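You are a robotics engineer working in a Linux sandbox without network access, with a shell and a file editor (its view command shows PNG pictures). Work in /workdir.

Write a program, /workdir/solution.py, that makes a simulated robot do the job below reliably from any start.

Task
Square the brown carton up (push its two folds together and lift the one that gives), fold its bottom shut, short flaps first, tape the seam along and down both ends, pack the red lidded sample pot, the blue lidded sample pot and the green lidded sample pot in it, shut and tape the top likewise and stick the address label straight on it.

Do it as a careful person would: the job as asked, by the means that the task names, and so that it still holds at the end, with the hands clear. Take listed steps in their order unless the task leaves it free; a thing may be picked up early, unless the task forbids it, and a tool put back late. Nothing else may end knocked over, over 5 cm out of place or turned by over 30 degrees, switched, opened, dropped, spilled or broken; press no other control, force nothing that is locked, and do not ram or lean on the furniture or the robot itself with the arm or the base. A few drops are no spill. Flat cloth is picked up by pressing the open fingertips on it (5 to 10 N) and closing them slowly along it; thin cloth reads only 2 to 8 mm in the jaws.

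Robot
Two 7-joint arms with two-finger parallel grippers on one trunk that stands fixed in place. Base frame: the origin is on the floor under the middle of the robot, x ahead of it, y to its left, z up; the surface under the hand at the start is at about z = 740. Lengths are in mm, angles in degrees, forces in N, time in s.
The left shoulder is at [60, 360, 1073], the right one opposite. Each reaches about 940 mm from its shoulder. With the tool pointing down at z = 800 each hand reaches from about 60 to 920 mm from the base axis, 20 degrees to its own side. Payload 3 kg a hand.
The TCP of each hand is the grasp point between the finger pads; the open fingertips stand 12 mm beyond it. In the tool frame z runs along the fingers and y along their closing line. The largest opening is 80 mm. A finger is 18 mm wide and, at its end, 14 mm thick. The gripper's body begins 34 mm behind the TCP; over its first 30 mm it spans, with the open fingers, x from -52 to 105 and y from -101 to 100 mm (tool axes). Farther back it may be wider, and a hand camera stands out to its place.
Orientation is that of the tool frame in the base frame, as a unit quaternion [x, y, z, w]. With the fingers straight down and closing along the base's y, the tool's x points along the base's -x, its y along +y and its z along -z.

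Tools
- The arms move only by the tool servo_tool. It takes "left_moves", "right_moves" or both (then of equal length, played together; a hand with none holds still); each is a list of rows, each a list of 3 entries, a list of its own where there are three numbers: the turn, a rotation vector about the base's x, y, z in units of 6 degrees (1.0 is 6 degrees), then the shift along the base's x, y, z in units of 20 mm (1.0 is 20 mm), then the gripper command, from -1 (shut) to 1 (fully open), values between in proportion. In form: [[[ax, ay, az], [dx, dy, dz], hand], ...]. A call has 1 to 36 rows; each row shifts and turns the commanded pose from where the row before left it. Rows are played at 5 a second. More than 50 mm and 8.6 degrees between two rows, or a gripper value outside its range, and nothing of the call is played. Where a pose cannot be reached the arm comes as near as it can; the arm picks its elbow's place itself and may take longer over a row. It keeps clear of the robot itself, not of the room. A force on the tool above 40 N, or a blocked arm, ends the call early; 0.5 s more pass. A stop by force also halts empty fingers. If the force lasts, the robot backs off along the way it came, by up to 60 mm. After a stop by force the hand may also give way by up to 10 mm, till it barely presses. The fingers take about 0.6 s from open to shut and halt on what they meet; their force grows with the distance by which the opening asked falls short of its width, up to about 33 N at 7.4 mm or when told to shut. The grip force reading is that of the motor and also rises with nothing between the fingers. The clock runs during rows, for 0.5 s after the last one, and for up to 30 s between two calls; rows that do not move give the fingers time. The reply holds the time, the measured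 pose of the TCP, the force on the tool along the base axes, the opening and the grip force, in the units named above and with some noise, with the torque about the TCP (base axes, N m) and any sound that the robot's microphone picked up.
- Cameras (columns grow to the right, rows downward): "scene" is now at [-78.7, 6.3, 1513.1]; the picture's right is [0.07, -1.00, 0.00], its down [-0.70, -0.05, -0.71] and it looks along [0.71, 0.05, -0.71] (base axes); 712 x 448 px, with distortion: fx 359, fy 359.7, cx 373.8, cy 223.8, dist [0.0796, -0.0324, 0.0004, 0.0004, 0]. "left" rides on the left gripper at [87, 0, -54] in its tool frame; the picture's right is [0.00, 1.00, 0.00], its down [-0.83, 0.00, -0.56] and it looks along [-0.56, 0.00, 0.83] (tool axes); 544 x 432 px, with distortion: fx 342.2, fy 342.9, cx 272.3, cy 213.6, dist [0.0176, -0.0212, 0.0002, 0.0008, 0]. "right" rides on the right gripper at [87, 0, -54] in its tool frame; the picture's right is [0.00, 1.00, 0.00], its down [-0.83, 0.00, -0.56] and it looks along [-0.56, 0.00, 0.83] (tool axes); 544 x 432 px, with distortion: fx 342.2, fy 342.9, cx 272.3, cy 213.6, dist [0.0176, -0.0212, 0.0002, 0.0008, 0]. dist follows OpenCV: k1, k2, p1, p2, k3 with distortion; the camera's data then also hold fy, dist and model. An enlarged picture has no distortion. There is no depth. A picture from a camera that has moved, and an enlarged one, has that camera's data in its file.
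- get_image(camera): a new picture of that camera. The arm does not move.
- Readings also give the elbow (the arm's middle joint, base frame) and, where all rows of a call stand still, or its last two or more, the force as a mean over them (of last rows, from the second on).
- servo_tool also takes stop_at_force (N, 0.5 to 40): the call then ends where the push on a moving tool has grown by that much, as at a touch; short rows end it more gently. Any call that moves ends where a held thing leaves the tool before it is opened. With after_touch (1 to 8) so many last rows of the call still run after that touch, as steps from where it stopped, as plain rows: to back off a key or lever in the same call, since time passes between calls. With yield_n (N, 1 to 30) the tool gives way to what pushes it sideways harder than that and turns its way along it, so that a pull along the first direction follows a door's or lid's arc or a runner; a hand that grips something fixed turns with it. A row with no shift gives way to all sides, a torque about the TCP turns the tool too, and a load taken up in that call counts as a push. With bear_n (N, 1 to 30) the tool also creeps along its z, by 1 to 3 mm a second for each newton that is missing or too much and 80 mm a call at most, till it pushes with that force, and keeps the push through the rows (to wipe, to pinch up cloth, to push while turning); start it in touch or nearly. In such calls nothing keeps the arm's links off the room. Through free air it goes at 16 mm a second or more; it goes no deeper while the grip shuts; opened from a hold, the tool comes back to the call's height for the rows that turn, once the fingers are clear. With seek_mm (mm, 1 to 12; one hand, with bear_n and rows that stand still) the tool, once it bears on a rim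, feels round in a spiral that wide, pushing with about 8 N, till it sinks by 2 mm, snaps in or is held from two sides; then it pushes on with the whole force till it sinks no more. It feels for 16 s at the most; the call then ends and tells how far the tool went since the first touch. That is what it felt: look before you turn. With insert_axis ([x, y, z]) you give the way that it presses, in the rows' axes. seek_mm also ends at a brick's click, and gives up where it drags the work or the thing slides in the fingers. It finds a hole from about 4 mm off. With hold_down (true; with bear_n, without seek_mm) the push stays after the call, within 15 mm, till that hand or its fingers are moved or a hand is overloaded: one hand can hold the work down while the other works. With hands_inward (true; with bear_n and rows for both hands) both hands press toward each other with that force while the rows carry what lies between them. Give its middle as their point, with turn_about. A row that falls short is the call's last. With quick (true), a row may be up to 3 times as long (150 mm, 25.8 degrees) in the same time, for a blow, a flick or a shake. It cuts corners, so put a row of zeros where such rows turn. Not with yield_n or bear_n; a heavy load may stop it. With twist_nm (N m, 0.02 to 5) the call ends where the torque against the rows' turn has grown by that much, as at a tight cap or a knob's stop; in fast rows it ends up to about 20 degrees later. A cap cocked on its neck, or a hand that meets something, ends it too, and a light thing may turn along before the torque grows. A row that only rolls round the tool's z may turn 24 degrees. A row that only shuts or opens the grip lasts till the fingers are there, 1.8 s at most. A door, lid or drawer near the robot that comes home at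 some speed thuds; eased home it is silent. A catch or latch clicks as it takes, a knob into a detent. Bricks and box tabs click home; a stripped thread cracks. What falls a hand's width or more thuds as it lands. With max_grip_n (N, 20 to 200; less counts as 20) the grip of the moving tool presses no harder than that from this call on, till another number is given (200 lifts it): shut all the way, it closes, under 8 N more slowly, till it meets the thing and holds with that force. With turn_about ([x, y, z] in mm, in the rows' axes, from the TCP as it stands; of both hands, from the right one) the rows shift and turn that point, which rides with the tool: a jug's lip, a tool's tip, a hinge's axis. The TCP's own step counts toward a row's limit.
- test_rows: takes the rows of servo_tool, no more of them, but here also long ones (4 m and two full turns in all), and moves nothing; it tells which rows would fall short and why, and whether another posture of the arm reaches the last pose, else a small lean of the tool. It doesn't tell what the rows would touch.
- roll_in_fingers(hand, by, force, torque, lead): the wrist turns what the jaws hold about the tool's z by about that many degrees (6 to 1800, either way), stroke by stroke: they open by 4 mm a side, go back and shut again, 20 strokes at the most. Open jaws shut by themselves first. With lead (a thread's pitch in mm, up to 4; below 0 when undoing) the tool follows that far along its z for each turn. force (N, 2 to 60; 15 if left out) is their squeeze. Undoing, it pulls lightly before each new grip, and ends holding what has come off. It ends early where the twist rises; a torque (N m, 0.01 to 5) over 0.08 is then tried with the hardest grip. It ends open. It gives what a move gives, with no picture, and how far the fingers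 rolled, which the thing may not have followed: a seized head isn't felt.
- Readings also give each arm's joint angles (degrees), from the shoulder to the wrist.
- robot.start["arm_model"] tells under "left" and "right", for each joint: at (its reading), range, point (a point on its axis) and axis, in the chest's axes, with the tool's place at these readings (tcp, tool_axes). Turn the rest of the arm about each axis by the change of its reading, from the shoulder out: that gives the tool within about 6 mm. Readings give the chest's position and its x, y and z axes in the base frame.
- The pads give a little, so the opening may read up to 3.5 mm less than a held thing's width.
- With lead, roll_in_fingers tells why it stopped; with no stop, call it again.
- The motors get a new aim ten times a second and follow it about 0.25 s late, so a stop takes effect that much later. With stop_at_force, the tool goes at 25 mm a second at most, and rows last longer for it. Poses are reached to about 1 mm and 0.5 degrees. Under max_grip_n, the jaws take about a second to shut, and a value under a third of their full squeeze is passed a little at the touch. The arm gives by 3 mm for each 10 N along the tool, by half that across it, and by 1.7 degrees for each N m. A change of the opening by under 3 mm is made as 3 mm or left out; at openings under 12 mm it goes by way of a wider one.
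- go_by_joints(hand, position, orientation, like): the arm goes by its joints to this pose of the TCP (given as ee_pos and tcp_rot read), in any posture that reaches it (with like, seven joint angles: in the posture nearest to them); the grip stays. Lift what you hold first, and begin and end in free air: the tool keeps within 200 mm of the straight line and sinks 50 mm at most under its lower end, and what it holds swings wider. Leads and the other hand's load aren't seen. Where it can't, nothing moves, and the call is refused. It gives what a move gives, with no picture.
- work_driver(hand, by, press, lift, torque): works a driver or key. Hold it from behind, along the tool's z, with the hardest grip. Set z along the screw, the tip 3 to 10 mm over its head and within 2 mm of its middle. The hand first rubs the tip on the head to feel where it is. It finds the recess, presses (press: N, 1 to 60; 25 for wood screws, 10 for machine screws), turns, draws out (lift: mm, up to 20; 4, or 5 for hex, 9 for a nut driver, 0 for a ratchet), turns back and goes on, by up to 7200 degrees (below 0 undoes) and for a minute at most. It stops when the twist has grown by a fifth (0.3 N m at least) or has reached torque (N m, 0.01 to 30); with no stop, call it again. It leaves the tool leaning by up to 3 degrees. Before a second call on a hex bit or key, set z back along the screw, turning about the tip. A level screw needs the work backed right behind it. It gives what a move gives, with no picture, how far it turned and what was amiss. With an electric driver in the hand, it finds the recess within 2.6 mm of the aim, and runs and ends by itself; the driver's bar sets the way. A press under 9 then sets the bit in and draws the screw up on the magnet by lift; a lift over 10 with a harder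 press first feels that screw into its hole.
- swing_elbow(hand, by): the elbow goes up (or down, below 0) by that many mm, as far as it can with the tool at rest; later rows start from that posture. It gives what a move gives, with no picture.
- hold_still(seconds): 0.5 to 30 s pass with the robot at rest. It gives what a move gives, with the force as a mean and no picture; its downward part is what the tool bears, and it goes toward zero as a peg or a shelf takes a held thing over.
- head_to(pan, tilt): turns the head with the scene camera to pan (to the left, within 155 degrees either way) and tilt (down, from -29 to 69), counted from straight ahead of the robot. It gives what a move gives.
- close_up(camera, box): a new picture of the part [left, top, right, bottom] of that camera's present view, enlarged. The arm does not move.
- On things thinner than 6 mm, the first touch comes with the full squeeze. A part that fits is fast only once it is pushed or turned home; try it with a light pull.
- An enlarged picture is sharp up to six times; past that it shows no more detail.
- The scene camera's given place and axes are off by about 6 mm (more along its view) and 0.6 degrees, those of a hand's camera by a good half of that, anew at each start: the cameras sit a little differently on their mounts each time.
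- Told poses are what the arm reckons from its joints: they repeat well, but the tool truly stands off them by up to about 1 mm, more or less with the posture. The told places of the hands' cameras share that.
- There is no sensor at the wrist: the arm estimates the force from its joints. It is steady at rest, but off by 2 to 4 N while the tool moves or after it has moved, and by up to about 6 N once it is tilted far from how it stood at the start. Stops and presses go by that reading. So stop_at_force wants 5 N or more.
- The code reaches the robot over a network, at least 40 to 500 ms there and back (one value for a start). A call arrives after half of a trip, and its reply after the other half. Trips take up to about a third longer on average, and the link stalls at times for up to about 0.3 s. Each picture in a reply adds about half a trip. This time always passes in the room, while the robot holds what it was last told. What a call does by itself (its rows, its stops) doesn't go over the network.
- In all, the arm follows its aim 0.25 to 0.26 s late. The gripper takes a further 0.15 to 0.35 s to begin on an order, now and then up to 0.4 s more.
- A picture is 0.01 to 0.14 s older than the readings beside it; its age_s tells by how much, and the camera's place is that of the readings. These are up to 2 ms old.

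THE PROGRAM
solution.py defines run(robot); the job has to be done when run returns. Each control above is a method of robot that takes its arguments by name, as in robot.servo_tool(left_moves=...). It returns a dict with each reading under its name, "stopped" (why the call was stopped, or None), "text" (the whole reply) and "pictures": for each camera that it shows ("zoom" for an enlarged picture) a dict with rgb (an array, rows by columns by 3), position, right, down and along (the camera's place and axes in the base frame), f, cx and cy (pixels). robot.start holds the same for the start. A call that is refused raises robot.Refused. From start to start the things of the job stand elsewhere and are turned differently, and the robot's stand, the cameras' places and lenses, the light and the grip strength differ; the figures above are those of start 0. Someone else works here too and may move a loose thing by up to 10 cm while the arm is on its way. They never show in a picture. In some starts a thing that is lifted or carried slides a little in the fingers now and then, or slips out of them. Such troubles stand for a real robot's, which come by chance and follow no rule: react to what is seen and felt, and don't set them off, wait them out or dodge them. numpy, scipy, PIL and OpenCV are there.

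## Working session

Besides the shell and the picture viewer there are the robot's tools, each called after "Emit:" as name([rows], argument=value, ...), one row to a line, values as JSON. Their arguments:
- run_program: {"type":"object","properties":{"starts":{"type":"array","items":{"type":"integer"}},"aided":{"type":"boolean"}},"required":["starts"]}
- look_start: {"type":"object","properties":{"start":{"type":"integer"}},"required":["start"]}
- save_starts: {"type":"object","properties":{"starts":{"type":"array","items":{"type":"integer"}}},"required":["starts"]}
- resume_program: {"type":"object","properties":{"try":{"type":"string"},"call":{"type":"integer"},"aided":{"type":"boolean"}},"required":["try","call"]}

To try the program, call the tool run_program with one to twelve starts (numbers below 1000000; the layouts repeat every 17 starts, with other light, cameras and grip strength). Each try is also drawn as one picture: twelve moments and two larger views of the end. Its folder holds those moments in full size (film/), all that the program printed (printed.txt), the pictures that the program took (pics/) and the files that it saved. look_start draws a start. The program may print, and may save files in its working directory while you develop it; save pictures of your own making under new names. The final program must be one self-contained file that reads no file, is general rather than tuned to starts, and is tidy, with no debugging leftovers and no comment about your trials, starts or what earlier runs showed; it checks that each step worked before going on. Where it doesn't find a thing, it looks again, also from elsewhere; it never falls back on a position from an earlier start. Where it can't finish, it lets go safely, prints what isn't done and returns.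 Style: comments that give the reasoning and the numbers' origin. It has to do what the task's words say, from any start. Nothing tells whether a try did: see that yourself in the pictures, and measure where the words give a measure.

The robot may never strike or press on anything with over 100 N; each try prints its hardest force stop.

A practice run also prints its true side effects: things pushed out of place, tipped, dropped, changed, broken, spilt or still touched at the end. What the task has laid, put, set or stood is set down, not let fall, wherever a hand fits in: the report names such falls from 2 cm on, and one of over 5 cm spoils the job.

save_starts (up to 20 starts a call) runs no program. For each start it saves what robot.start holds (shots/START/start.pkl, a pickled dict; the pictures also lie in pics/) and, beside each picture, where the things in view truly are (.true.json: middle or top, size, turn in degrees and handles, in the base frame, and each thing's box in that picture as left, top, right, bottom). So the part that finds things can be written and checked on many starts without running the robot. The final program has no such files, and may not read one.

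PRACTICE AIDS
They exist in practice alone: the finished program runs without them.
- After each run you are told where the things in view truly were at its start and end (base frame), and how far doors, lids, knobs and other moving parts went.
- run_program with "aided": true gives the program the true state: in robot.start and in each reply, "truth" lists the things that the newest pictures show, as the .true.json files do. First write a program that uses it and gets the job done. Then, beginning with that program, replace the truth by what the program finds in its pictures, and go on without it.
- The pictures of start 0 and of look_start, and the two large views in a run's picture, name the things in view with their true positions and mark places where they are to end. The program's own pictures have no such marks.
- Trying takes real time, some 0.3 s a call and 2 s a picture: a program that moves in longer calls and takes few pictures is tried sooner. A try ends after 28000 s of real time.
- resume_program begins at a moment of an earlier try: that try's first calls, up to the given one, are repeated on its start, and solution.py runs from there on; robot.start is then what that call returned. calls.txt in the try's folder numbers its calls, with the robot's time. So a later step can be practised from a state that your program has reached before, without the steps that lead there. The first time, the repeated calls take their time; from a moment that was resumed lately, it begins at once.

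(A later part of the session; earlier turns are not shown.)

View /workdir/v/m.png

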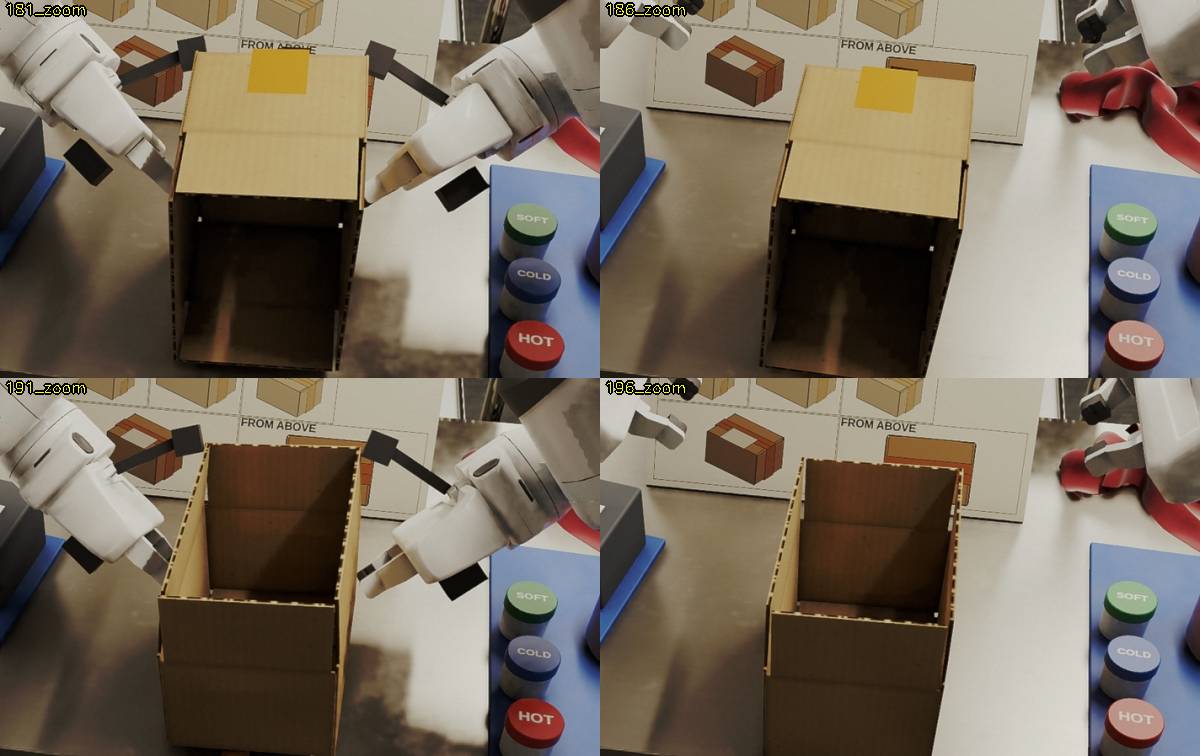

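```bash
cd /workdir; ls; cat lib.py; cat solution.py; tail -5 runs/041_start2/calls.txt
```

```text
card.py
ex.py
kin.py
lay.py
lib.py
lm
mont.py
pics
rp
runs
s2.py
scan.py
shots
solution.py
start0
v
import numpy as np, cv2
from scipy.spatial.transform import Rotation as Rot, Slerp
np.set_printoptions(precision=1, suppress=True, linewidth=200)
A = lambda *v: np.array(v, float)
def unit(v):
    v = np.asarray(v, float); return v / np.linalg.norm(v)
def frame(z, y):
    z = unit(z); y = unit(np.asarray(y, float) - z * np.dot(y, z))
    return np.column_stack([np.cross(y, z), y, z])
def framex(z, x):
    return frame(z, np.cross(z, x))
def rot(axis, deg):
    return Rot.from_rotvec(unit(axis) * np.radians(deg)).as_matrix()
def rotvec(R): return np.degrees(Rot.from_matrix(R).as_rotvec())
def cosd(a): return np.cos(np.radians(a))
def sind(a): return np.sin(np.radians(a))
X, Y, Z = np.eye(3)
DOWN = frame(-Z, Y)
HANDS = ('left', 'right')
def proj(pic, P):
    d = np.asarray(P, float) - pic['position']
    z = d @ pic['along']; x = d @ pic['right'] / z; y = d @ pic['down'] / z
    k = pic.get('dist')
    if k is not None:
        r2 = x*x + y*y; f = 1 + k[0]*r2 + k[1]*r2**2 + k[4]*r2**3
        x, y = x*f + 2*k[2]*x*y + k[3]*(r2+2*x*x), y*f + k[2]*(r2+2*y*y) + 2*k[3]*x*y
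    return np.stack([pic['cx'] + pic['f']*x, pic['cy'] + pic.get('fy', pic['f'])*y], -1)
CAM_P = A(87, 0, -54); CAM_A = unit([-0.56, 0, 0.83])
def look_pose(target, R, dist):
    return np.asarray(target, float) - R @ (CAM_P + CAM_A * dist)

class Bot:
    def __init__(s, robot):
        s.r = robot; s.last = robot.start; s.T = {}
        if 'left_ee_pos' not in s.last: s.last = robot.hold_still(seconds=0.5)
        s.g = {h: (float(np.clip(s.last[h + '_finger_gap'], 0, 80)) if s.last[h+'_gripper_force'] < 5 else 0.) for h in HANDS}
        s.cmd = {h: (s.pos(h), s.R(h)) for h in HANDS}
        s.note(robot.start)
    def note(s, r):
        if r.get('truth'):
            t = r['truth']; t = t['things'] if isinstance(t, dict) else t
            s.T = {x['name'].replace('brown carton ', ''): x for x in t}
    def pos(s, h): return np.array(s.last[h + '_ee_pos'], float)
    def R(s, h): return Rot.from_quat(s.last[h + '_tcp_rot']).as_matrix()
    def F(s, h): return np.array(s.last[h + '_force'], float)
    def gap(s, h): return s.last[h + '_finger_gap']
    def call(s, name, **k):
        r = getattr(s.r, name)(**k)
        if 'left_ee_pos' in r: s.last = r
        s.note(r)
        return r
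    def sync(s, hands=HANDS):
        for h in hands: s.cmd[h] = (s.pos(h), s.R(h))
    def path(s, step=40, turn=8, **k):
        """left=/right= lists of (p,R,gap) waypoints (None keeps)."""
        W = {h: k.pop(h) for h in HANDS if h in k}
        rows = {h: [] for h in W}
        cur = {h: s.cmd[h] for h in W}
        for i in range(max(map(len, W.values()))):
            nxt, n = {}, 1
            for h in W:
                t = (list(W[h][i]) if i < len(W[h]) else []) + [None] * 3
                p = cur[h][0] if t[0] is None else np.array(t[0], float)
                R = cur[h][1] if t[1] is None else t[1]
                if t[2] is not None: s.g[h] = t[2]
                nxt[h] = (p, R)
                n = max(n, int(np.ceil(np.linalg.norm(p - cur[h][0]) / step - 1e-6)),
                        int(np.ceil(np.linalg.norm(rotvec(R @ cur[h][1].T)) / turn - 1e-6)))
            for h in W:
                rows[h] += [[(rotvec(nxt[h][1] @ cur[h][1].T) / n / 6).tolist(), ((nxt[h][0] - cur[h][0]) / n / 20).tolist(), s.g[h] / 40 - 1]] * n
            cur = nxt
        N = len(next(iter(rows.values())))
        for i in range(0, N, 36):
            r = s.call('servo_tool', **{h + '_moves': rows[h][i:i + 36] for h in W}, **k)
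            if r['stopped']:
                print('   STOP', r['stopped'][8:75]); s.sync(W); return r
        for h in W:
            s.cmd[h] = cur[h]
            e = np.linalg.norm(s.pos(h) - cur[h][0]); ea = np.linalg.norm(rotvec(s.R(h) @ cur[h][1].T))
            if e > 25 or ea > 6 or any(h + ' hand' in l and 'short by' in l for l in r['text'].split('\n')):
                print('   SHORT', h, round(e, 1), round(ea, 1), s.last[h + '_joint angles'], [l[-95:] for l in r['text'].split('\n') if 'short by' in l]); s.sync([h])
        return r
    def go(s, **k):
        return s.path(**{a: ([v] if a in HANDS else v) for a, v in k.items()})
    def st(s, tag='', hands=HANDS):
        print(tag, 't%.0f' % s.last['time'], *['%s p%s d%s F%s g%.1f' % (h[0].upper(), s.pos(h), s.pos(h) - s.cmd[h][0], s.F(h), s.gap(h)) for h in hands])
    def ang(s):
        return ' '.join('%s=%g' % (''.join(w[0] for w in n.split()), x['now']) for n, x in sorted(s.T.items()) if 'now' in x)
    def snap(s, tag='', at=(680, 0, 830), size=260):
        if not hasattr(s, 'scene'): s.scene = s.call('get_image', camera='scene')['pictures']['scene']
        c = proj(s.scene, at); w = size * s.scene['f'] / np.linalg.norm(np.array(at) - s.scene['position'])
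        r = s.call('close_up', camera='scene', box=[int(c[0] - w), int(c[1] - w * .63), int(c[0] + w), int(c[1] + w * .63)])
        c = s.T.get('brown carton')
        print('  [%s]' % tag, s.ang(), c and (c['centre'], c['yaw'], c['tilt']))
        return r
def ray(pic, uv):
    uv = np.asarray(uv, float); K = np.array([[pic['f'],0,pic['cx']],[0,pic.get('fy',pic['f']),pic['cy']],[0,0,1]])
    n = cv2.undistortPoints(uv.reshape(-1,1,2), K, np.array(pic['dist'],float) if pic.get('dist') is not None else None).reshape(-1,2)
    d = np.asarray(pic['along']) + n[:,:1]*np.asarray(pic['right']) + n[:,1:]*np.asarray(pic['down'])
    return d.reshape(uv.shape[:-1]+(3,))
def hit(pic, uv, z):
    d = ray(pic, uv); o = np.asarray(pic['position'])
    return o + d * ((z - o[2]) / d[..., 2:])
def loadpic(f):
    import json
    p = {k: (np.array(v) if isinstance(v, list) else v) for k, v in json.load(open(f[:-4] + '.json')).items()}
    p['rgb'] = cv2.imread(f)[..., ::-1].copy(); return p
def tri(obs):
    M=np.zeros((3,3)); r=np.zeros(3)
    for p,uv in obs:
        d=unit(ray(p,uv)); Q=np.eye(3)-np.outer(d,d); M+=Q; r+=Q@p['position']
    return np.linalg.solve(M,r)
exec(open('/workdir/ex.py').read())
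def run(robot):
    b = Bot(robot); b.T['red tape gun']=GUN2
    g=Gun(b)
    b.go(left=(b.pos('left')+A(0,40,60),),step=15); b.go(left=([620,260,1060],framex(-Z,unit(-X-Y*1.5))))
    b.go(right=([680,-250,1080],)); b.go(right=([680,-330,1000],g.G0@g.Rg)); print(b.last['right_joint angles'])
    b.go(right=(g.grip+Z*40,)); b.go(right=(g.grip-Z*5,),step=4,stop_at_force=6); b.st('set',('right',)); b.go(right=(None,None,60)); b.go(right=(g.grip+Z*150,),step=20)
    b.go(right=([640,-260,1060],framex(-Z,unit(-X+Y*1.5)))); print(b.last['right_joint angles'])
    b.snap('',(630,20,880)); O,yaw=box2(b,90); print(O,yaw)
    tumble2(b,O-Z*56,A(660,25,843.5),73.5,(0,0),-45,925,yaw0=yaw-90)
    tumble2(b,A(660,25,843.5),A(630,25,797.75),73.5,(-30,35),-55,925)
    print({k:v.get('pivot') for k,v in b.T.items() if 'top' in k})
152 276.6 s close_up
153 278.2 s servo_tool
154 279.6 s servo_tool
155 282.3 s servo_tool
156 282.3 s close_up
```

```bash
cd /workdir; cat ex.py; cat kin.py; cat lm rp mont.py
```

```text
exec(open('/workdir/lib.py').read())
def flat(b):
    c=b.T['brown carton']; u=A(cosd(c['yaw']),sind(c['yaw']),0); return A(*c['centre'][:2],740),u,np.cross(Z,u)
def drag(b,C1,yaw1):
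    C,u,a=flat(b); u1=A(cosd(yaw1),sind(yaw1),0)
    R=framex(-Z,u); b.go(left=(C-u*30+Z*150,R,80),right=([560,-300,950],DOWN))
    b.go(left=(C-u*30+Z*30,))
    b.go(left=(C-u*30+Z*10,),stop_at_force=6,step=4); b.st('t')
    z=b.cmd['left'][0][2]-740-5
    b.go(left=(C-u*30+Z*z,)); b.st('p')
    b.go(left=(C1-u1*30+Z*z,framex(-Z,u1)),step=8,turn=2); b.st('dragged')
    b.go(left=(C1-u1*30+Z*150,)); b.snap('drag')
def zoom_at(b,cam,P,half):
    pic=b.call('get_image',camera=cam)['pictures'][cam]
    for p in np.atleast_2d(P):
        c=proj(pic,p); w=half*pic['f']/np.linalg.norm(p-pic['position'])
        b.call('close_up',camera=cam,box=[int(c[0]-w),int(c[1]-w*.6),int(c[0]+w),int(c[1]+w*.6)])
def drag(b,C1,yaw1):
    C,u,a=flat(b); u1=A(cosd(yaw1),sind(yaw1),0)
    P=lambda C,u,z:dict(left=(C-u*70+Z*z,framex(-Z,-u),0),right=(C+u*200+Z*(z+2),framex(-Z,-u),0))
    b.go(**P(C,u,150)); b.go(**P(C,u,30)); b.go(**P(C,u,16),step=4); b.st('p')
    b.go(**P(C1,u1,16),step=8,turn=2); b.st('dragged')
    b.go(**P(C1,u1,150)); b.snap('drag')
class Gun:
    def __init__(s,b,beta=15,at=45):
        s.b=b; g=b.T['red tape gun']; u=A(cosd(g['yaw']),sind(g['yaw']),0); v=np.cross(Z,u); H=A(*g['handles'][0])
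        s.G0=np.column_stack([u,v,Z]); s.Rg=rot(Y,-beta)@DOWN; s.grip=H+u*at-Z*2
        s.roller=A(234.8-at,-33.1,3)
    def take(s):
        b=s.b
        b.go(right=(s.grip+Z*120,s.G0@s.Rg,60)); b.go(right=(s.grip,),step=15)
        b.go(right=(None,None,0)); b.go(right=(s.grip+Z*150,),step=20); b.st('gun',('right',))
    def pose(s,P,lean,t=-X,n=Z):
        w=np.cross(-n,-t); G=rot(w,lean)@np.column_stack([-n,-t,w])
        return (P-G@s.roller,G@s.Rg)
def square(b,top=90,shift=40):
    C,u,a=flat(b)
    Lf=C-101*u; Rf=C+241*u
    RL=framex(-Z,-u); RR=framex(-Z,-u)
    b.go(left=(Lf-u*16+Z*160,RL,70), right=(Rf+u*16+Z*160,RR,70))
    b.go(left=(Lf-u*16+Z*30,), right=(Rf+u*16+Z*30,))
    b.go(left=(Lf-u*16+Z*13.,), right=(Rf+u*16+Z*14,),step=5)
    pre=lambda th: np.interp(th,[2,5,10,20,30],[17,17,9,4,2.])
    sh=lambda th: np.interp(th,[20,75],[0,shift])
    def Lp(th):
        ph=np.interp(th,[40,85],[0,25]); R=rot(a,-ph)@RL; h=.5+18*sind(ph)
        return (Lf+u*(pre(th)+sh(th)+h/np.tan(np.radians(max(th,40)))*(th>30)-3.5*sind(th))+Z*h-R@A(-9,0,12.5),R)
    def Rp(th):
        return (Rf+u*(9-pre(th)+sh(th)+140*(cosd(th)-1)+3.5*sind(th))+Z*(14+140*(sind(th)-sind(2))),RR)
    b.go(left=Lp(2),right=Rp(2),step=3); b.st('push')
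    def sweep(t0,t1,d=3):
        ts=np.linspace(t0,t1,int(abs(t1-t0)/d)+2)[1:]
        b.path(left=[Lp(t) for t in ts],right=[Rp(t) for t in ts]); b.st('th%d'%t1)
    sweep(2,10,.7); sweep(10,55); sweep(55,top); b.snap('top')
    b.path(right=[(Rp(t)[0]+u*(top-t)*.15,) for t in np.arange(top-4,35,-4)]); b.snap('rel')
    b.go(left=(b.cmd['left'][0]-u*15+Z*10,),right=(b.cmd['right'][0]+u*10+Z*20,),step=10)
    b.go(left=(b.cmd['left'][0]-u*15+Z*230,RL),right=([560,-300,1020],DOWN))
def stand(b,xf=570,y0=50,g=45):
    C,u,a=flat(b)
    G=C-u*g+Z*2.5-a*(126-20)
    Rp=lambda ph: rot(Y,-ph)@framex(-Z,Y)
    b.path(left=[([520,G[1],1020],Rp(0),24),([470,G[1],950],Rp(45)),([420,G[1],830],Rp(90)),(G-a*50,)]); b.st('pre',('left',)); print(b.last['left_joint angles'])
    b.go(left=(G,),step=10); b.go(left=(None,None,0)); b.st('grip',('left',))
    b.go(left=(G+Z*30,),step=8)
    b.path(left=[(A(505,y0+g,880),Rp(65)),(A(540,y0+g,970),Rp(30)),(A(xf,y0+g,1000),Rp(0))],step=15,turn=4); b.snap('hang',(640,0,900))
    b.go(left=(A(xf,y0+g,973),),step=4); b.st('down',('left',))
def box(b):
    c=b.T['brown carton']; u=A(cosd(c['yaw']),sind(c['yaw']),0); a=np.cross(Z,u)
    if a[0]<0: a=-a
    f=A(*b.T['front bottom flap']['pivot']); k=A(*b.T['back bottom flap']['pivot'])
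    return (f+k)/2,np.column_stack([a,np.cross(Z,a),Z])
def longflaps(b,O,B):
    RL=B@rot(X,-30)@framex(-Z,Y); RR=B@rot(X,30)@framex(-Z,-Y)
    def P(al,off=0,up=0):
        x=72-52*sind(al)+14+1.75*cosd(al)+off; z=52*cosd(al)+1.75*sind(al)+4.5+up
        return dict(left=(O+B@A(-x,28,z)-RL@A(0,0,12.5),RL,0),right=(O+B@A(x,-28,z)-RR@A(0,0,12.5),RR,0))
    p=P(0,20,70); b.go(left=(p['left'][0]+Y*80,)+p['left'][1:],right=(p['right'][0]-Y*80,)+p['right'][1:]); b.go(**p); b.go(**P(0,15),step=15); b.st('pre')
    for a0,a1 in ((0,30),(30,60),(60,90)):
        W=[P(al) for al in np.arange(a0,a1+1,5)]
        b.path(left=[w['left'] for w in W],right=[w['right'] for w in W]); b.st('a%d'%a1); b.snap('',(640,40,900),220)
    W=[P(al) for al in (70,50,35)]+[P(35,0,50)]
    b.path(left=[w['left'] for w in W],right=[w['right'] for w in W]); b.snap('rel',(640,40,900),220)
def backfold(b,th0,top=136):
    C,u,a=flat(b); P0=C-100*u
    sh=lambda th: np.interp(th,[th0,66,120,top],[0,70,70,70])
    RL=framex(-Z,-u)
    def Lp(th,off=0):
        ph=np.interp(th,[40,72],[0,30]); R=rot(a,-ph)@RL; h=4+18*sind(ph); off+=1.4*max(0,th-83)
        return (P0+u*(sh(th)+(h-3.5)/np.tan(np.radians(th))-3.5/sind(th)+1.5-off)+Z*h-R@A(-9,0,12.5),R,70)
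    def Rp(th,press,s,off=0):
        tau=np.degrees(np.arcsin((3.5+25*sind(th)+3.5*cosd(th))/80)); R=rot(a,tau)@frame(-Z,-u)
        E=A(200+140*cosd(th)+3.5*sind(th),3.5+140*sind(th)-3.5*cosd(th))
        Q=E-25*A(cosd(th),sind(th))
        Q[0]=max(Q[0],E[0]-(E[1]-Q[1])*np.tan(np.radians(tau)))-4
        return (P0+u*(Q[0]+s+off)+Z*(Q[1]-press)-R@A(0,-40,12.5),R,80)
    l,r=Lp(th0,12),Rp(th0,-3,0,12)
    b.go(left=(l[0]+Z*170,)+l[1:],right=(r[0]+Z*100,)+r[1:]); b.go(left=l,right=r,step=15); b.st('in')
    pr=lambda th: np.interp(th,[72,84,100,125],[-4,13,11,2])
    ts=np.r_[np.arange(th0,70,3.),np.arange(70,97,2.)]
    for tt in (ts,):
        b.path(left=[Lp(t) for t in tt],right=[Rp(t,pr(t),sh(t)) for t in tt]); b.st(str(tt[-1])); b.snap()
    b.path(left=[(b.cmd['left'][0]-u*25+Z*10,),(b.cmd['left'][0]-u*50+Z*260,)],step=20); b.st('off'); b.snap()
    for t0,t1 in ((96,top),):
        b.path(right=[Rp(t,pr(t),sh(t)) for t in np.linspace(t0,t1,18)]); b.st(str(t1),('right',)); b.snap()
    b.path(right=[Rp(t,0,70) for t in np.linspace(top,90,14)]); b.snap('back')
    b.go(right=(b.cmd['right'][0]+u*15+Z*30,),step=8); b.go(right=(b.cmd['right'][0]+Z*80-Y*100,)); b.snap('rel')

def tumble(b,P0,yaw0,P1,yaw1,gap=50,g=50,lift=915):
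    """P0,P1: middle of the line through the two contact points"""
    def pose(P,yaw,ph,out):
        B=rot(Z,yaw)@rot(Y,ph); d={}
        for h,s in (('left',-1),('right',1)):
            R=B@rot(X,g*s)@framex(-Z,Y*s)
            d[h]=(P-B@Y*s*(103.5+out)-R@A(9,0,12.5),R,gap)
        return d
    def run(L,**k): return b.path(left=[w['left'] for w in L],right=[w['right'] for w in L],**k)
    w=pose(P0+Z*170,yaw0,-45,50)
    b.path(left=[([600,260,1050],framex(-Z,unit(-X-Y*1.5))),w['left']],right=[([600,-260,1050],framex(-Z,unit(-X+Y*1.5))),w['right']])
    run([pose(P0+Z*60,yaw0,-45,20),pose(P0,yaw0,-45,12)],step=20); run([pose(P0,yaw0,-45,-4)],step=4); b.st('sq'); b.snap()
    L=[]
    for s in np.linspace(0,1,25)[1:]:
        P=P0+(P1-P0)*s; P[2]=np.interp(s,[0,.15,.4,.7,1],[P0[2],P0[2]+50,lift,lift,P1[2]+25])
        L.append(pose(P,yaw0+(yaw1-yaw0)*s,np.interp(s,[.08,.92],[-45,45]),-4))
    run(L); b.st('up'); b.snap('up',(640,0,880))
    run([pose(P1,yaw1,45,-4)],step=5); b.st('down')
    run([pose(P1,yaw1,45,15)],step=5); run([pose(P1+Z*60,yaw1,45,25),pose(P1+Z*190,yaw1,0,70)]); b.snap('stands',(640,0,880))
def shortflaps(b,O,B):
    def P(y,z): return dict(left=(O+B@A(-8,101.75-y,z-4+12.5),B@DOWN,80),right=(O+B@A(-8,-101.75+y,z-4+12.5),B@DOWN,80))
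    def run(L,**k): return b.path(left=[w['left'] for w in L],right=[w['right'] for w in L],**k)
    w=P(-100,130); b.go(left=(w['left'][0],framex(-Z,unit(-X-Y))),right=(w['right'][0],framex(-Z,unit(-X+Y))))
    run([P(-90,110),P(-75,45)]); run([P(41*sind(p)-55,41*cosd(p)+1) for p in range(0,91,8)]); b.st('90'); b.snap('',O,220)
    run([P(-14,-22),P(-24,-41),P(-38,-42)],step=5); b.st('deep'); b.snap('',O,220)
    run([P(-24,-41),P(-14,-22),P(-16,10),P(-25,95)],step=12); b.snap('rel',O,220)
GUN2=dict(yaw=-3,handles=[[599,-359,777]])
def taperun(b,g,O,B,segs,step=6):
    """segs: list of (y,z,psi) in carton frame, z from the top face"""
    W=[]
    for y,z,psi in segs:
        W.append(g.pose(O+B@A(0,y,z+1.75),psi,B@Y,Z))
    return b.path(right=W,step=step,turn=4)
def gunlog(b,g,O,B,tag='',pic=True):
    """roller place by the hand's pose and by the truth, carton frame (y,z from top face)"""
    p,R=b.pos('right'),b.R('right'); G=R@g.Rg.T; r=B.T@(p+G@g.roller-O)-A(0,0,1.75)
    s='%s t%.0f hand:%s F%s g%.1f L%s'%(tag,b.last['time'],r,B.T@b.F('right'),b.gap('right'),b.F('left'))
    if pic:
        if not hasattr(b,'scene'): b.scene=b.call('get_image',camera='scene')['pictures']['scene']
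        c=proj(b.scene,O+Z*30); w=260*b.scene['f']/np.linalg.norm(O-b.scene['position'])
        b.call('close_up',camera='scene',box=[int(c[0]-w),int(c[1]-w*.63),int(c[0]+w),int(c[1]+w*.63)])
        t=b.T.get('red tape gun')
        if t:
            d=B.T@(A(*t['centre'])-A(*t['handles'][0])); psi=np.degrees(np.arctan2(-d[1],-d[2]))-np.degrees(np.arctan2(17,94.3))
            s+=' truepsi %.1f handpsi %.1f'%(psi,np.degrees(np.arctan2(-(B.T@G)[1,0],-G[2,0])))
        s+=' '+' '.join('%s=%g'%(n[0],b.T[n]['now']) for n in b.T if 'flap' in n and n[0] in 'fb' and b.T[n]['now']>20)
        s+=' '+str([n for n in b.T if 'tape' in n and 'gun' not in n])
    print(s)
def heard(r):
    t=[l for l in r['text'].split('\n') if l.startswith('heard')]
    return t[0] if t else ''
def box2(b,yaw,end='bottom'):
    f=A(*b.T['front %s flap'%end]['pivot']); k=A(*b.T['back %s flap'%end]['pivot']); y=b.T['brown carton']['yaw']+90
    y=yaw+(y-yaw+90)%180-90
    return (f+k)/2,y
def turn(b,O,yaw,O1,yaw1):
    def P(s,up=0,gap=0):
        B=rot(Z,yaw+(yaw1-yaw)*s); return (O+(O1-O)*s+B@A(-71.75,0,58+up),B@framex(-Z,Y),gap)
    b.go(left=([600,330,1100],DOWN)); b.go(right=P(0,80,40)); b.go(right=P(0,0,40),step=20); b.go(right=P(0,0,0))
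    b.path(right=[P(s) for s in np.linspace(0,1,20)[1:]]); b.go(right=P(1,0,40)); b.go(right=P(1,60,40),step=20)
def longflaps2(b,O,B,inc=40):
    def P(al,off=0,up=0):
        x=72-48*sind(al)+9*cosd(al)*0+1.75*cosd(al)+off; z=48*cosd(al)+1.75*sind(al)+up
        d={}
        for h,s in (('left',1),('right',-1)):
            R=B@rot(Y,inc*s)@framex(-Z,X*s)
            w=np.clip((al-inc+15)/30,0,1)
            d[h]=(O+B@A(s*x,0,z)-R@A(-9+18*w,0,12.5),R,60)
        return d
    p=P(0,30,90); b.go(**p); b.go(**P(0,15),step=15); b.st('pre')
    W=[P(al) for al in np.arange(0,91,5)]
    b.path(left=[w['left'] for w in W],right=[w['right'] for w in W]); b.st('90'); b.snap('',O,220)
    W=[P(al) for al in (70,50,35)]+[P(35,20,50)]
    b.path(left=[w['left'] for w in W],right=[w['right'] for w in W]); b.snap('rel',O,220)
def holdboth(b,O,B,press=8):
    R=B@rot(X,-30)@framex(-Z,Y)
    P=lambda z:(O+B@A(0,70,z+1.75)-R@A(9,0,12.5),R,50)
    b.go(left=P(110)); b.go(left=P(50),step=20); b.go(left=P(-press),step=6); b.st('hold',('left',)); b.snap('',O,220)
def holdside(b,O,B,press=7,inc=45,y=0):
    R=B@rot(Y,inc)@framex(-Z,X)
    P=lambda z,x=0:(O+B@A(52+x,y,z+1.75)-R@A(9,0,12.5),R,80)
    b.go(left=(b.cmd['left'][0]+Z*40,),step=10); b.go(left=(b.cmd['left'][0]+B@A(140,0,40),)); b.go(left=P(40,60)); b.go(left=P(10),step=20); b.go(left=P(-press),step=6); b.st('side',('left',))
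def tumble2(b,C0,C1,half,off,ph0,lift,gap=50,g=50,yaw0=0):
    """C0,C1 wall centres; off: contact offset (x,z) in the start attitude"""
    def pose(C,yaw,s,out,up=0):
        Bc=rot(Z,yaw)@rot(Y,90*s); B=Bc@rot(Y,ph0); d={}
        for h,k in (('left',-1),('right',1)):
            R=B@rot(X,g*k)@framex(-Z,Y*k)
            d[h]=(C+Bc@A(off[0],0,off[1])+Z*up-B@Y*k*(half+out)-R@A(9,0,12.5),R,gap)
        return d
    def run(L,**k): return b.path(left=[w['left'] for w in L],right=[w['right'] for w in L],**k)
    run([pose(C0,yaw0,0,60,150),pose(C0,yaw0,0,30,60)]); run([pose(C0,yaw0,0,12)],step=20); run([pose(C0,yaw0,0,-4)],step=4); b.st('sq')
    L=[]
    for s in np.linspace(0,1,25)[1:]:
        C=C0+(C1-C0)*s; C[2]=np.interp(s,[0,.15,.4,.7,1],[C0[2],C0[2]+50,lift,lift,C1[2]+25])
        L.append(pose(C,yaw0*(1-s),np.interp(s,[.08,.92],[0,1]),-4))
    run(L); b.st('up'); b.snap('up',(640,0,880))
    run([pose(C1,0,1,-4)],step=5); b.st('down')
    run([pose(C1,0,1,15)],step=5); run([pose(C1,0,1,30,60),pose(C1,0,.6,70,190)]); b.snap('stands',(640,0,880))
# offline Panda model (development only)
import pickle
exec(open('/workdir/lib.py').read())
_d=pickle.load(open('/workdir/shots/0/start.pkl','rb')); AM=_d['arm_model']; CH=A(0,0,1073.2)
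LIM={h:np.array(AM[h]['range']) for h in HANDS}
def _r(ax,t):
    K=np.array([[0,-ax[2],ax[1]],[ax[2],0,-ax[0]],[-ax[1],ax[0],0]]); return np.eye(3)+np.sin(t)*K+(1-np.cos(t))*K@K
def fk(h,q):
    m=AM[h]; R=np.eye(3); t=np.zeros(3); P=[];W=[]
    for i in range(7):
        p=np.array(m['point'][i]); w=unit(m['axis'][i]); P.append(R@p+t+CH); W.append(R@w)
        Ri=_r(w,np.radians(q[i]-m['at'][i])); t=t+R@(p-Ri@p); R=R@Ri
    return R@np.array(m['tcp'])+t+CH, R@np.array(m['tool_axes']).T, np.array(P), np.array(W)
HOME={'left':A(7.5,-2.8,-4.1,133.1,0,49.7,3.3),'right':A(1.2,-3,1.1,133.3,0,49.5,2.1)}
def ik(h,p,R,q,it=60):
    q=np.array(q,float); lo,hi=LIM[h].T; mid=(lo+hi)/2; half=(hi-lo)/2
    for k in range(it):
        pp,RR,P,W=fk(h,q); e=np.r_[(p-pp)/300,np.radians(rotvec(R@RR.T))]
        J=np.vstack([np.cross(W,pp-P).T/300,W.T])
        Ji=J.T@np.linalg.inv(J@J.T+1e-4*np.eye(6))
        s=(q-mid)/half; g=-np.sign(s)*np.maximum(np.abs(s)-.75,0)*1.0; g[2]+=-0.05*np.radians(q[2])
        dq=Ji@e+(np.eye(7)-Ji@J)@g*(k<it-8); m=np.abs(dq).max(); dq*=min(1,.2/max(m,1e-9))
        q=np.clip(q+np.degrees(dq),lo+1,hi-1)
        if m<2e-4 and np.abs(e).max()<1e-3: break
    pp,RR,_,_=fk(h,q)
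    return q,np.linalg.norm(p-pp),np.linalg.norm(rotvec(R@RR.T))
def track(h,poses,q=None,show=True,step=40,turn=8):
    q=HOME[h] if q is None else q; p0,R0=fk(h,q)[:2]; out=[]
    for p,R in poses:
        p=np.array(p,float); rv=rotvec(R@R0.T); n=max(1,int(np.linalg.norm(p-p0)/step)+1,int(np.linalg.norm(rv)/turn)+1); worst=0
        for i in range(1,n+1):
            q,ep,ea=ik(h,p0+(p-p0)*i/n,Rot.from_rotvec(np.radians(rv)*i/n).as_matrix()@R0,q,25); worst=max(worst,ep,ea)
        mg=np.minimum(q-LIM[h][:,0],LIM[h][:,1]-q)
        if show: print(h[0],p.round(),q.round(),'err %.1f margin %.0f(j%d)'%(worst,mg.min(),mg.argmin()+1),'elbow',fk(h,q)[2][3].round())
        out.append(q); p0,R0=p,R
    return out
#!/bin/bash
# lm cols width pattern [sed-range] : montage from the latest run
d=$(ls -d /workdir/runs/* | tail -1); rm -f /workdir/v/m.png
python3 /workdir/mont.py $1 $2 $(ls $d/pics/*.png | grep -v /000_ | grep -E "$3" | sed -n "${4:-p}")
#!/bin/bash
cat $(ls -d /workdir/runs/* | tail -1)/printed.txt
import sys,cv2,numpy as np,glob,os
def mont(files,out,cols=2,w=712):
    ims=[]
    for f in files:
        i=cv2.imread(f); i=cv2.resize(i,(w,int(i.shape[0]*w/i.shape[1])),interpolation=cv2.INTER_AREA if w<i.shape[1] else cv2.INTER_CUBIC)
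        cv2.putText(i,os.path.basename(f)[:-4],(4,14),0,0.5,(0,0,0),3);cv2.putText(i,os.path.basename(f)[:-4],(4,14),0,0.5,(0,255,255),1); ims.append(i)
    rows=[]
    for k in range(0,len(ims),cols):
        r=ims[k:k+cols]; H=max(i.shape[0] for i in r)
        r=[np.pad(i,((0,H-i.shape[0]),(0,0),(0,0))) for i in r]
        while len(r)<cols: r.append(r[0]*0)
        rows.append(np.hstack(r))
    cv2.imwrite(out,np.vstack(rows))
if __name__=='__main__':
    mont(sys.argv[3:],'/workdir/v/m.png',int(sys.argv[1]),int(sys.argv[2]))
```

```bash
cd /workdir; ls runs/041_start2 runs/041_start2/film; cat runs/041_start2/printed.txt | tail -20; python3 -c "
import json
t=json.load(open('shots/2/pics/000_scene.true.json'))
t=t['things'] if isinstance(t,dict) else t
for x in t: print(x)
"
```

```text
runs/041_start2:
calls.txt
film
film.png
pics
printed.txt
solution.py

runs/041_start2/film:
00_210s.png
01_223s.png
02_223s.png
03_239s.png
04_239s.png
05_249s.png
06_249s.png
07_264s.png
08_264s.png
09_278s.png
10_278s.png
11_282s.png
[-65.9, 34.9, 75.6, 117.0, -50.7, 48.2, 38.6]
   STOP in row 12 (right hand): the force on the tool changed by as much as
set t243 R p[ 643.6 -360.   775. ] d[0. 0. 0.] F[ 0.6  0.1 -1.8] g21.8
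[-57.7, 23.4, 75.0, 109.6, -24.7, 66.3, 83.1]
  [] bbf=90.4 btf=2 bw=92.7 fbf=90.2 lbf=91.1 lw=87.3 rbf=91.3 ([629.0, -41.0, 866.0], 3.0, 90)
[629.  31. 922.] 93.0
sq t255 L p[620.8 118.2 859.4] d[-3.   2.5 -7.4] F[-3.3 10.3  3.1] g49.9 R p[633.3 -57.7 866.8] d[ 0.7 -3.9 -0. ] F[-0.5 -5.5 -1.2] g49.9
up t261 L p[658.3 111.9 861.5] d[-2.5  2.  -7.8] F[-4.9  7.7  1.7] g50.2 R p[663.6 -65.  868.6] d[ 2.8 -5.1 -0.7] F[ 0.4 -4.2 -3.5] g50.2
  [up] bbf=90.3 btf=0.8 bw=92.7 fbf=90.2 ftf=0.7 lbf=90 ltf=0 lw=87.3 rbf=90 rtf=-0 rw=87.3 ([666.0, -48.0, 867.0], -31.0, 91)
down t262 L p[659.4 112.5 837.1] d[-1.4  2.6 -7.2] F[-3.8  8.9  5.8] g49.6 R p[661.9 -65.  845.4] d[ 1.1 -5.1  1.1] F[-3.7 -5.   1.5] g50.6
  [stands] bbf=90.3 btf=0.8 bw=92.7 fbf=90.2 ftf=0.7 lbf=90 ltf=0 lw=87.3 rbf=90 rw=87.3 ([663.0, -48.0, 843.0], 89.0, 87)
sq t271 L p[626.7 114.4 870.3] d[-2.4  4.5 -8.9] F[-1.3  9.   1.4] g49.9 R p[630.5 -65.7 879.9] d[ 1.4 -5.8  0.7] F[ 0.8 -4.6  0.3] g50.2
up t277 L p[663.5 114.6 846.3] d[-2.2  4.7 -7.4] F[-7.2  9.8  1.3] g50.6 R p[669.  -67.7 852.6] d[ 3.3 -7.8 -1.1] F[ 0.6 -7.5 -5.4] g50.6
  [up] bbf=90.2 btf=7.1 bw=92.7 fbf=90.2 ftf=2.8 lbf=89.9 ltf=0 lw=87.3 rbf=89.9 rtf=1.3 rw=87.3 ([635.0, -50.0, 819.0], 177.0, 95)
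down t278 L p[663.9 112.3 821.7] d[-1.8  2.4 -7. ] F[-4.7  5.1  3.4] g50.2 R p[668.  -65.4 829.8] d[ 2.3 -5.5  1.1] F[-0.1 -3.5 -1.3] g49.9
  [stands] bbf=90.2 btf=1.4 bw=92.7 fbf=90.2 ftf=1.4 lbf=89.9 ltf=1 lw=87.3 rtf=1.3 rw=87.3 ([635.0, -47.0, 797.0], 179.0, 90)
{'back top flap': [630.0, 97.0, 853.0], 'front top flap': [635.0, -47.0, 853.0], 'left top flap': [735.0, 24.0, 849.0], 'right top flap': [531.0, 26.0, 849.0]}
{'name': 'brown carton', 'centre': [674.0, 77.0, 742.0], 'size': [200.0, 111.0, 4.0], 'yaw': -83.0, 'tilt': 0, 'foot_top_z': [740.0, 743.0]}
{'name': 'red lidded sample pot', 'centre': [582.0, -216.0, 770.0], 'size': [48.0, 48.0, 43.0], 'yaw': -93.0, 'tilt': 0, 'foot_top_z': [748.0, 791.0], 'box': [482, 234, 504, 258]}
{'name': 'brown carton inside', 'top': [624.0, 71.0, 813.0], 'size': [188.0, 128.0], 'yaw': -83.0}
{'name': 'blue lidded sample pot', 'centre': [662.0, -220.0, 770.0], 'size': [48.0, 48.0, 43.0], 'yaw': -93.0, 'tilt': 0, 'foot_top_z': [748.0, 791.0], 'box': [482, 214, 502, 235]}
{'name': 'green lidded sample pot', 'centre': [741.0, -224.0, 770.0], 'size': [48.0, 48.0, 43.0], 'yaw': -93.0, 'tilt': 0, 'foot_top_z': [748.0, 791.0], 'box': [482, 196, 502, 216]}
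{'name': 'address label', 'centre': [712.0, 337.0, 823.0], 'size': [76.0, 100.0, 0.0], 'yaw': -101.0, 'tilt': 0, 'foot_top_z': [822.0, 824.0], 'box': [287, 168, 325, 194]}
{'name': 'red tape gun', 'centre': [694.0, -347.0, 777.0], 'size': [307.0, 125.0, 58.0], 'yaw': -3.0, 'tilt': 0, 'foot_top_z': [748.0, 807.0], 'handles': [[599.0, -359.0, 777.0]], 'box': [512, 182, 558, 267]}
{'name': 'sample board', 'centre': [703.0, -308.0, 744.0], 'size': [230.0, 320.0, 8.0], 'yaw': -93.0, 'tilt': 0, 'foot_top_z': [740.0, 749.0], 'box': [479, 184, 571, 275]}
{'name': 'brown carton left bottom flap', 'centre': [583.0, 97.0, 748.0], 'handles': [[559.0, 71.0, 749.0]], 'moves': 'turns', 'axis': [0.12, -0.99, 0.03], 'pivot': [619.0, 101.0, 748.0], 'now': 0.0, 'shut_open': [90.0, 0.0], 'box': [354, 228, 402, 247]}
{'name': 'label feeder', 'centre': [745.0, 331.0, 785.0], 'size': [120.0, 118.0, 75.0], 'yaw': -101.0, 'tilt': 0, 'foot_top_z': [748.0, 823.0], 'box': [286, 160, 338, 206]}
{'name': 'brown carton left wall', 'centre': [670.0, 107.0, 748.0], 'moves': 'turns', 'axis': [-0.99, -0.12, 0.0], 'pivot': [678.0, 38.0, 749.0], 'now': 2.0, 'shut_open': [90.0, 0.0], 'box': [355, 204, 402, 229]}
{'name': 'brown carton front bottom flap', 'centre': [583.0, 66.0, 742.0], 'handles': [[552.0, 95.0, 742.0]], 'moves': 'turns', 'axis': [-0.12, 0.99, 0.0], 'pivot': [618.0, 71.0, 742.0], 'now': 0.0, 'shut_open': [90.0, 0.0], 'box': [354, 231, 423, 252]}
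{'name': 'brown carton right bottom flap', 'centre': [607.0, -102.0, 744.0], 'handles': [[577.0, -83.0, 743.0]], 'moves': 'turns', 'axis': [-0.12, 0.99, -0.03], 'pivot': [643.0, -98.0, 744.0], 'now': -0.0, 'shut_open': [90.0, 0.0], 'box': [426, 249, 461, 251]}
{'name': 'brown carton back bottom flap', 'centre': [600.0, -73.0, 751.0], 'handles': [[577.0, -108.0, 751.0]], 'moves': 'turns', 'axis': [0.12, -0.99, 0.0], 'pivot': [635.0, -68.0, 751.0], 'now': 0.0, 'shut_open': [90.0, 0.0], 'box': [404, 229, 475, 251]}
{'name': 'label board', 'centre': [729.0, 334.0, 744.0], 'size': [150.0, 180.0, 8.0], 'yaw': -101.0, 'tilt': 0, 'foot_top_z': [740.0, 748.0], 'box': [277, 182, 345, 221]}
{'name': 'brown carton right wall', 'centre': [694.0, -92.0, 744.0], 'moves': 'turns', 'axis': [-0.99, -0.12, 0.0], 'pivot': [686.0, -22.0, 743.0], 'now': 2.0, 'shut_open': [90.0, 0.0]}
```

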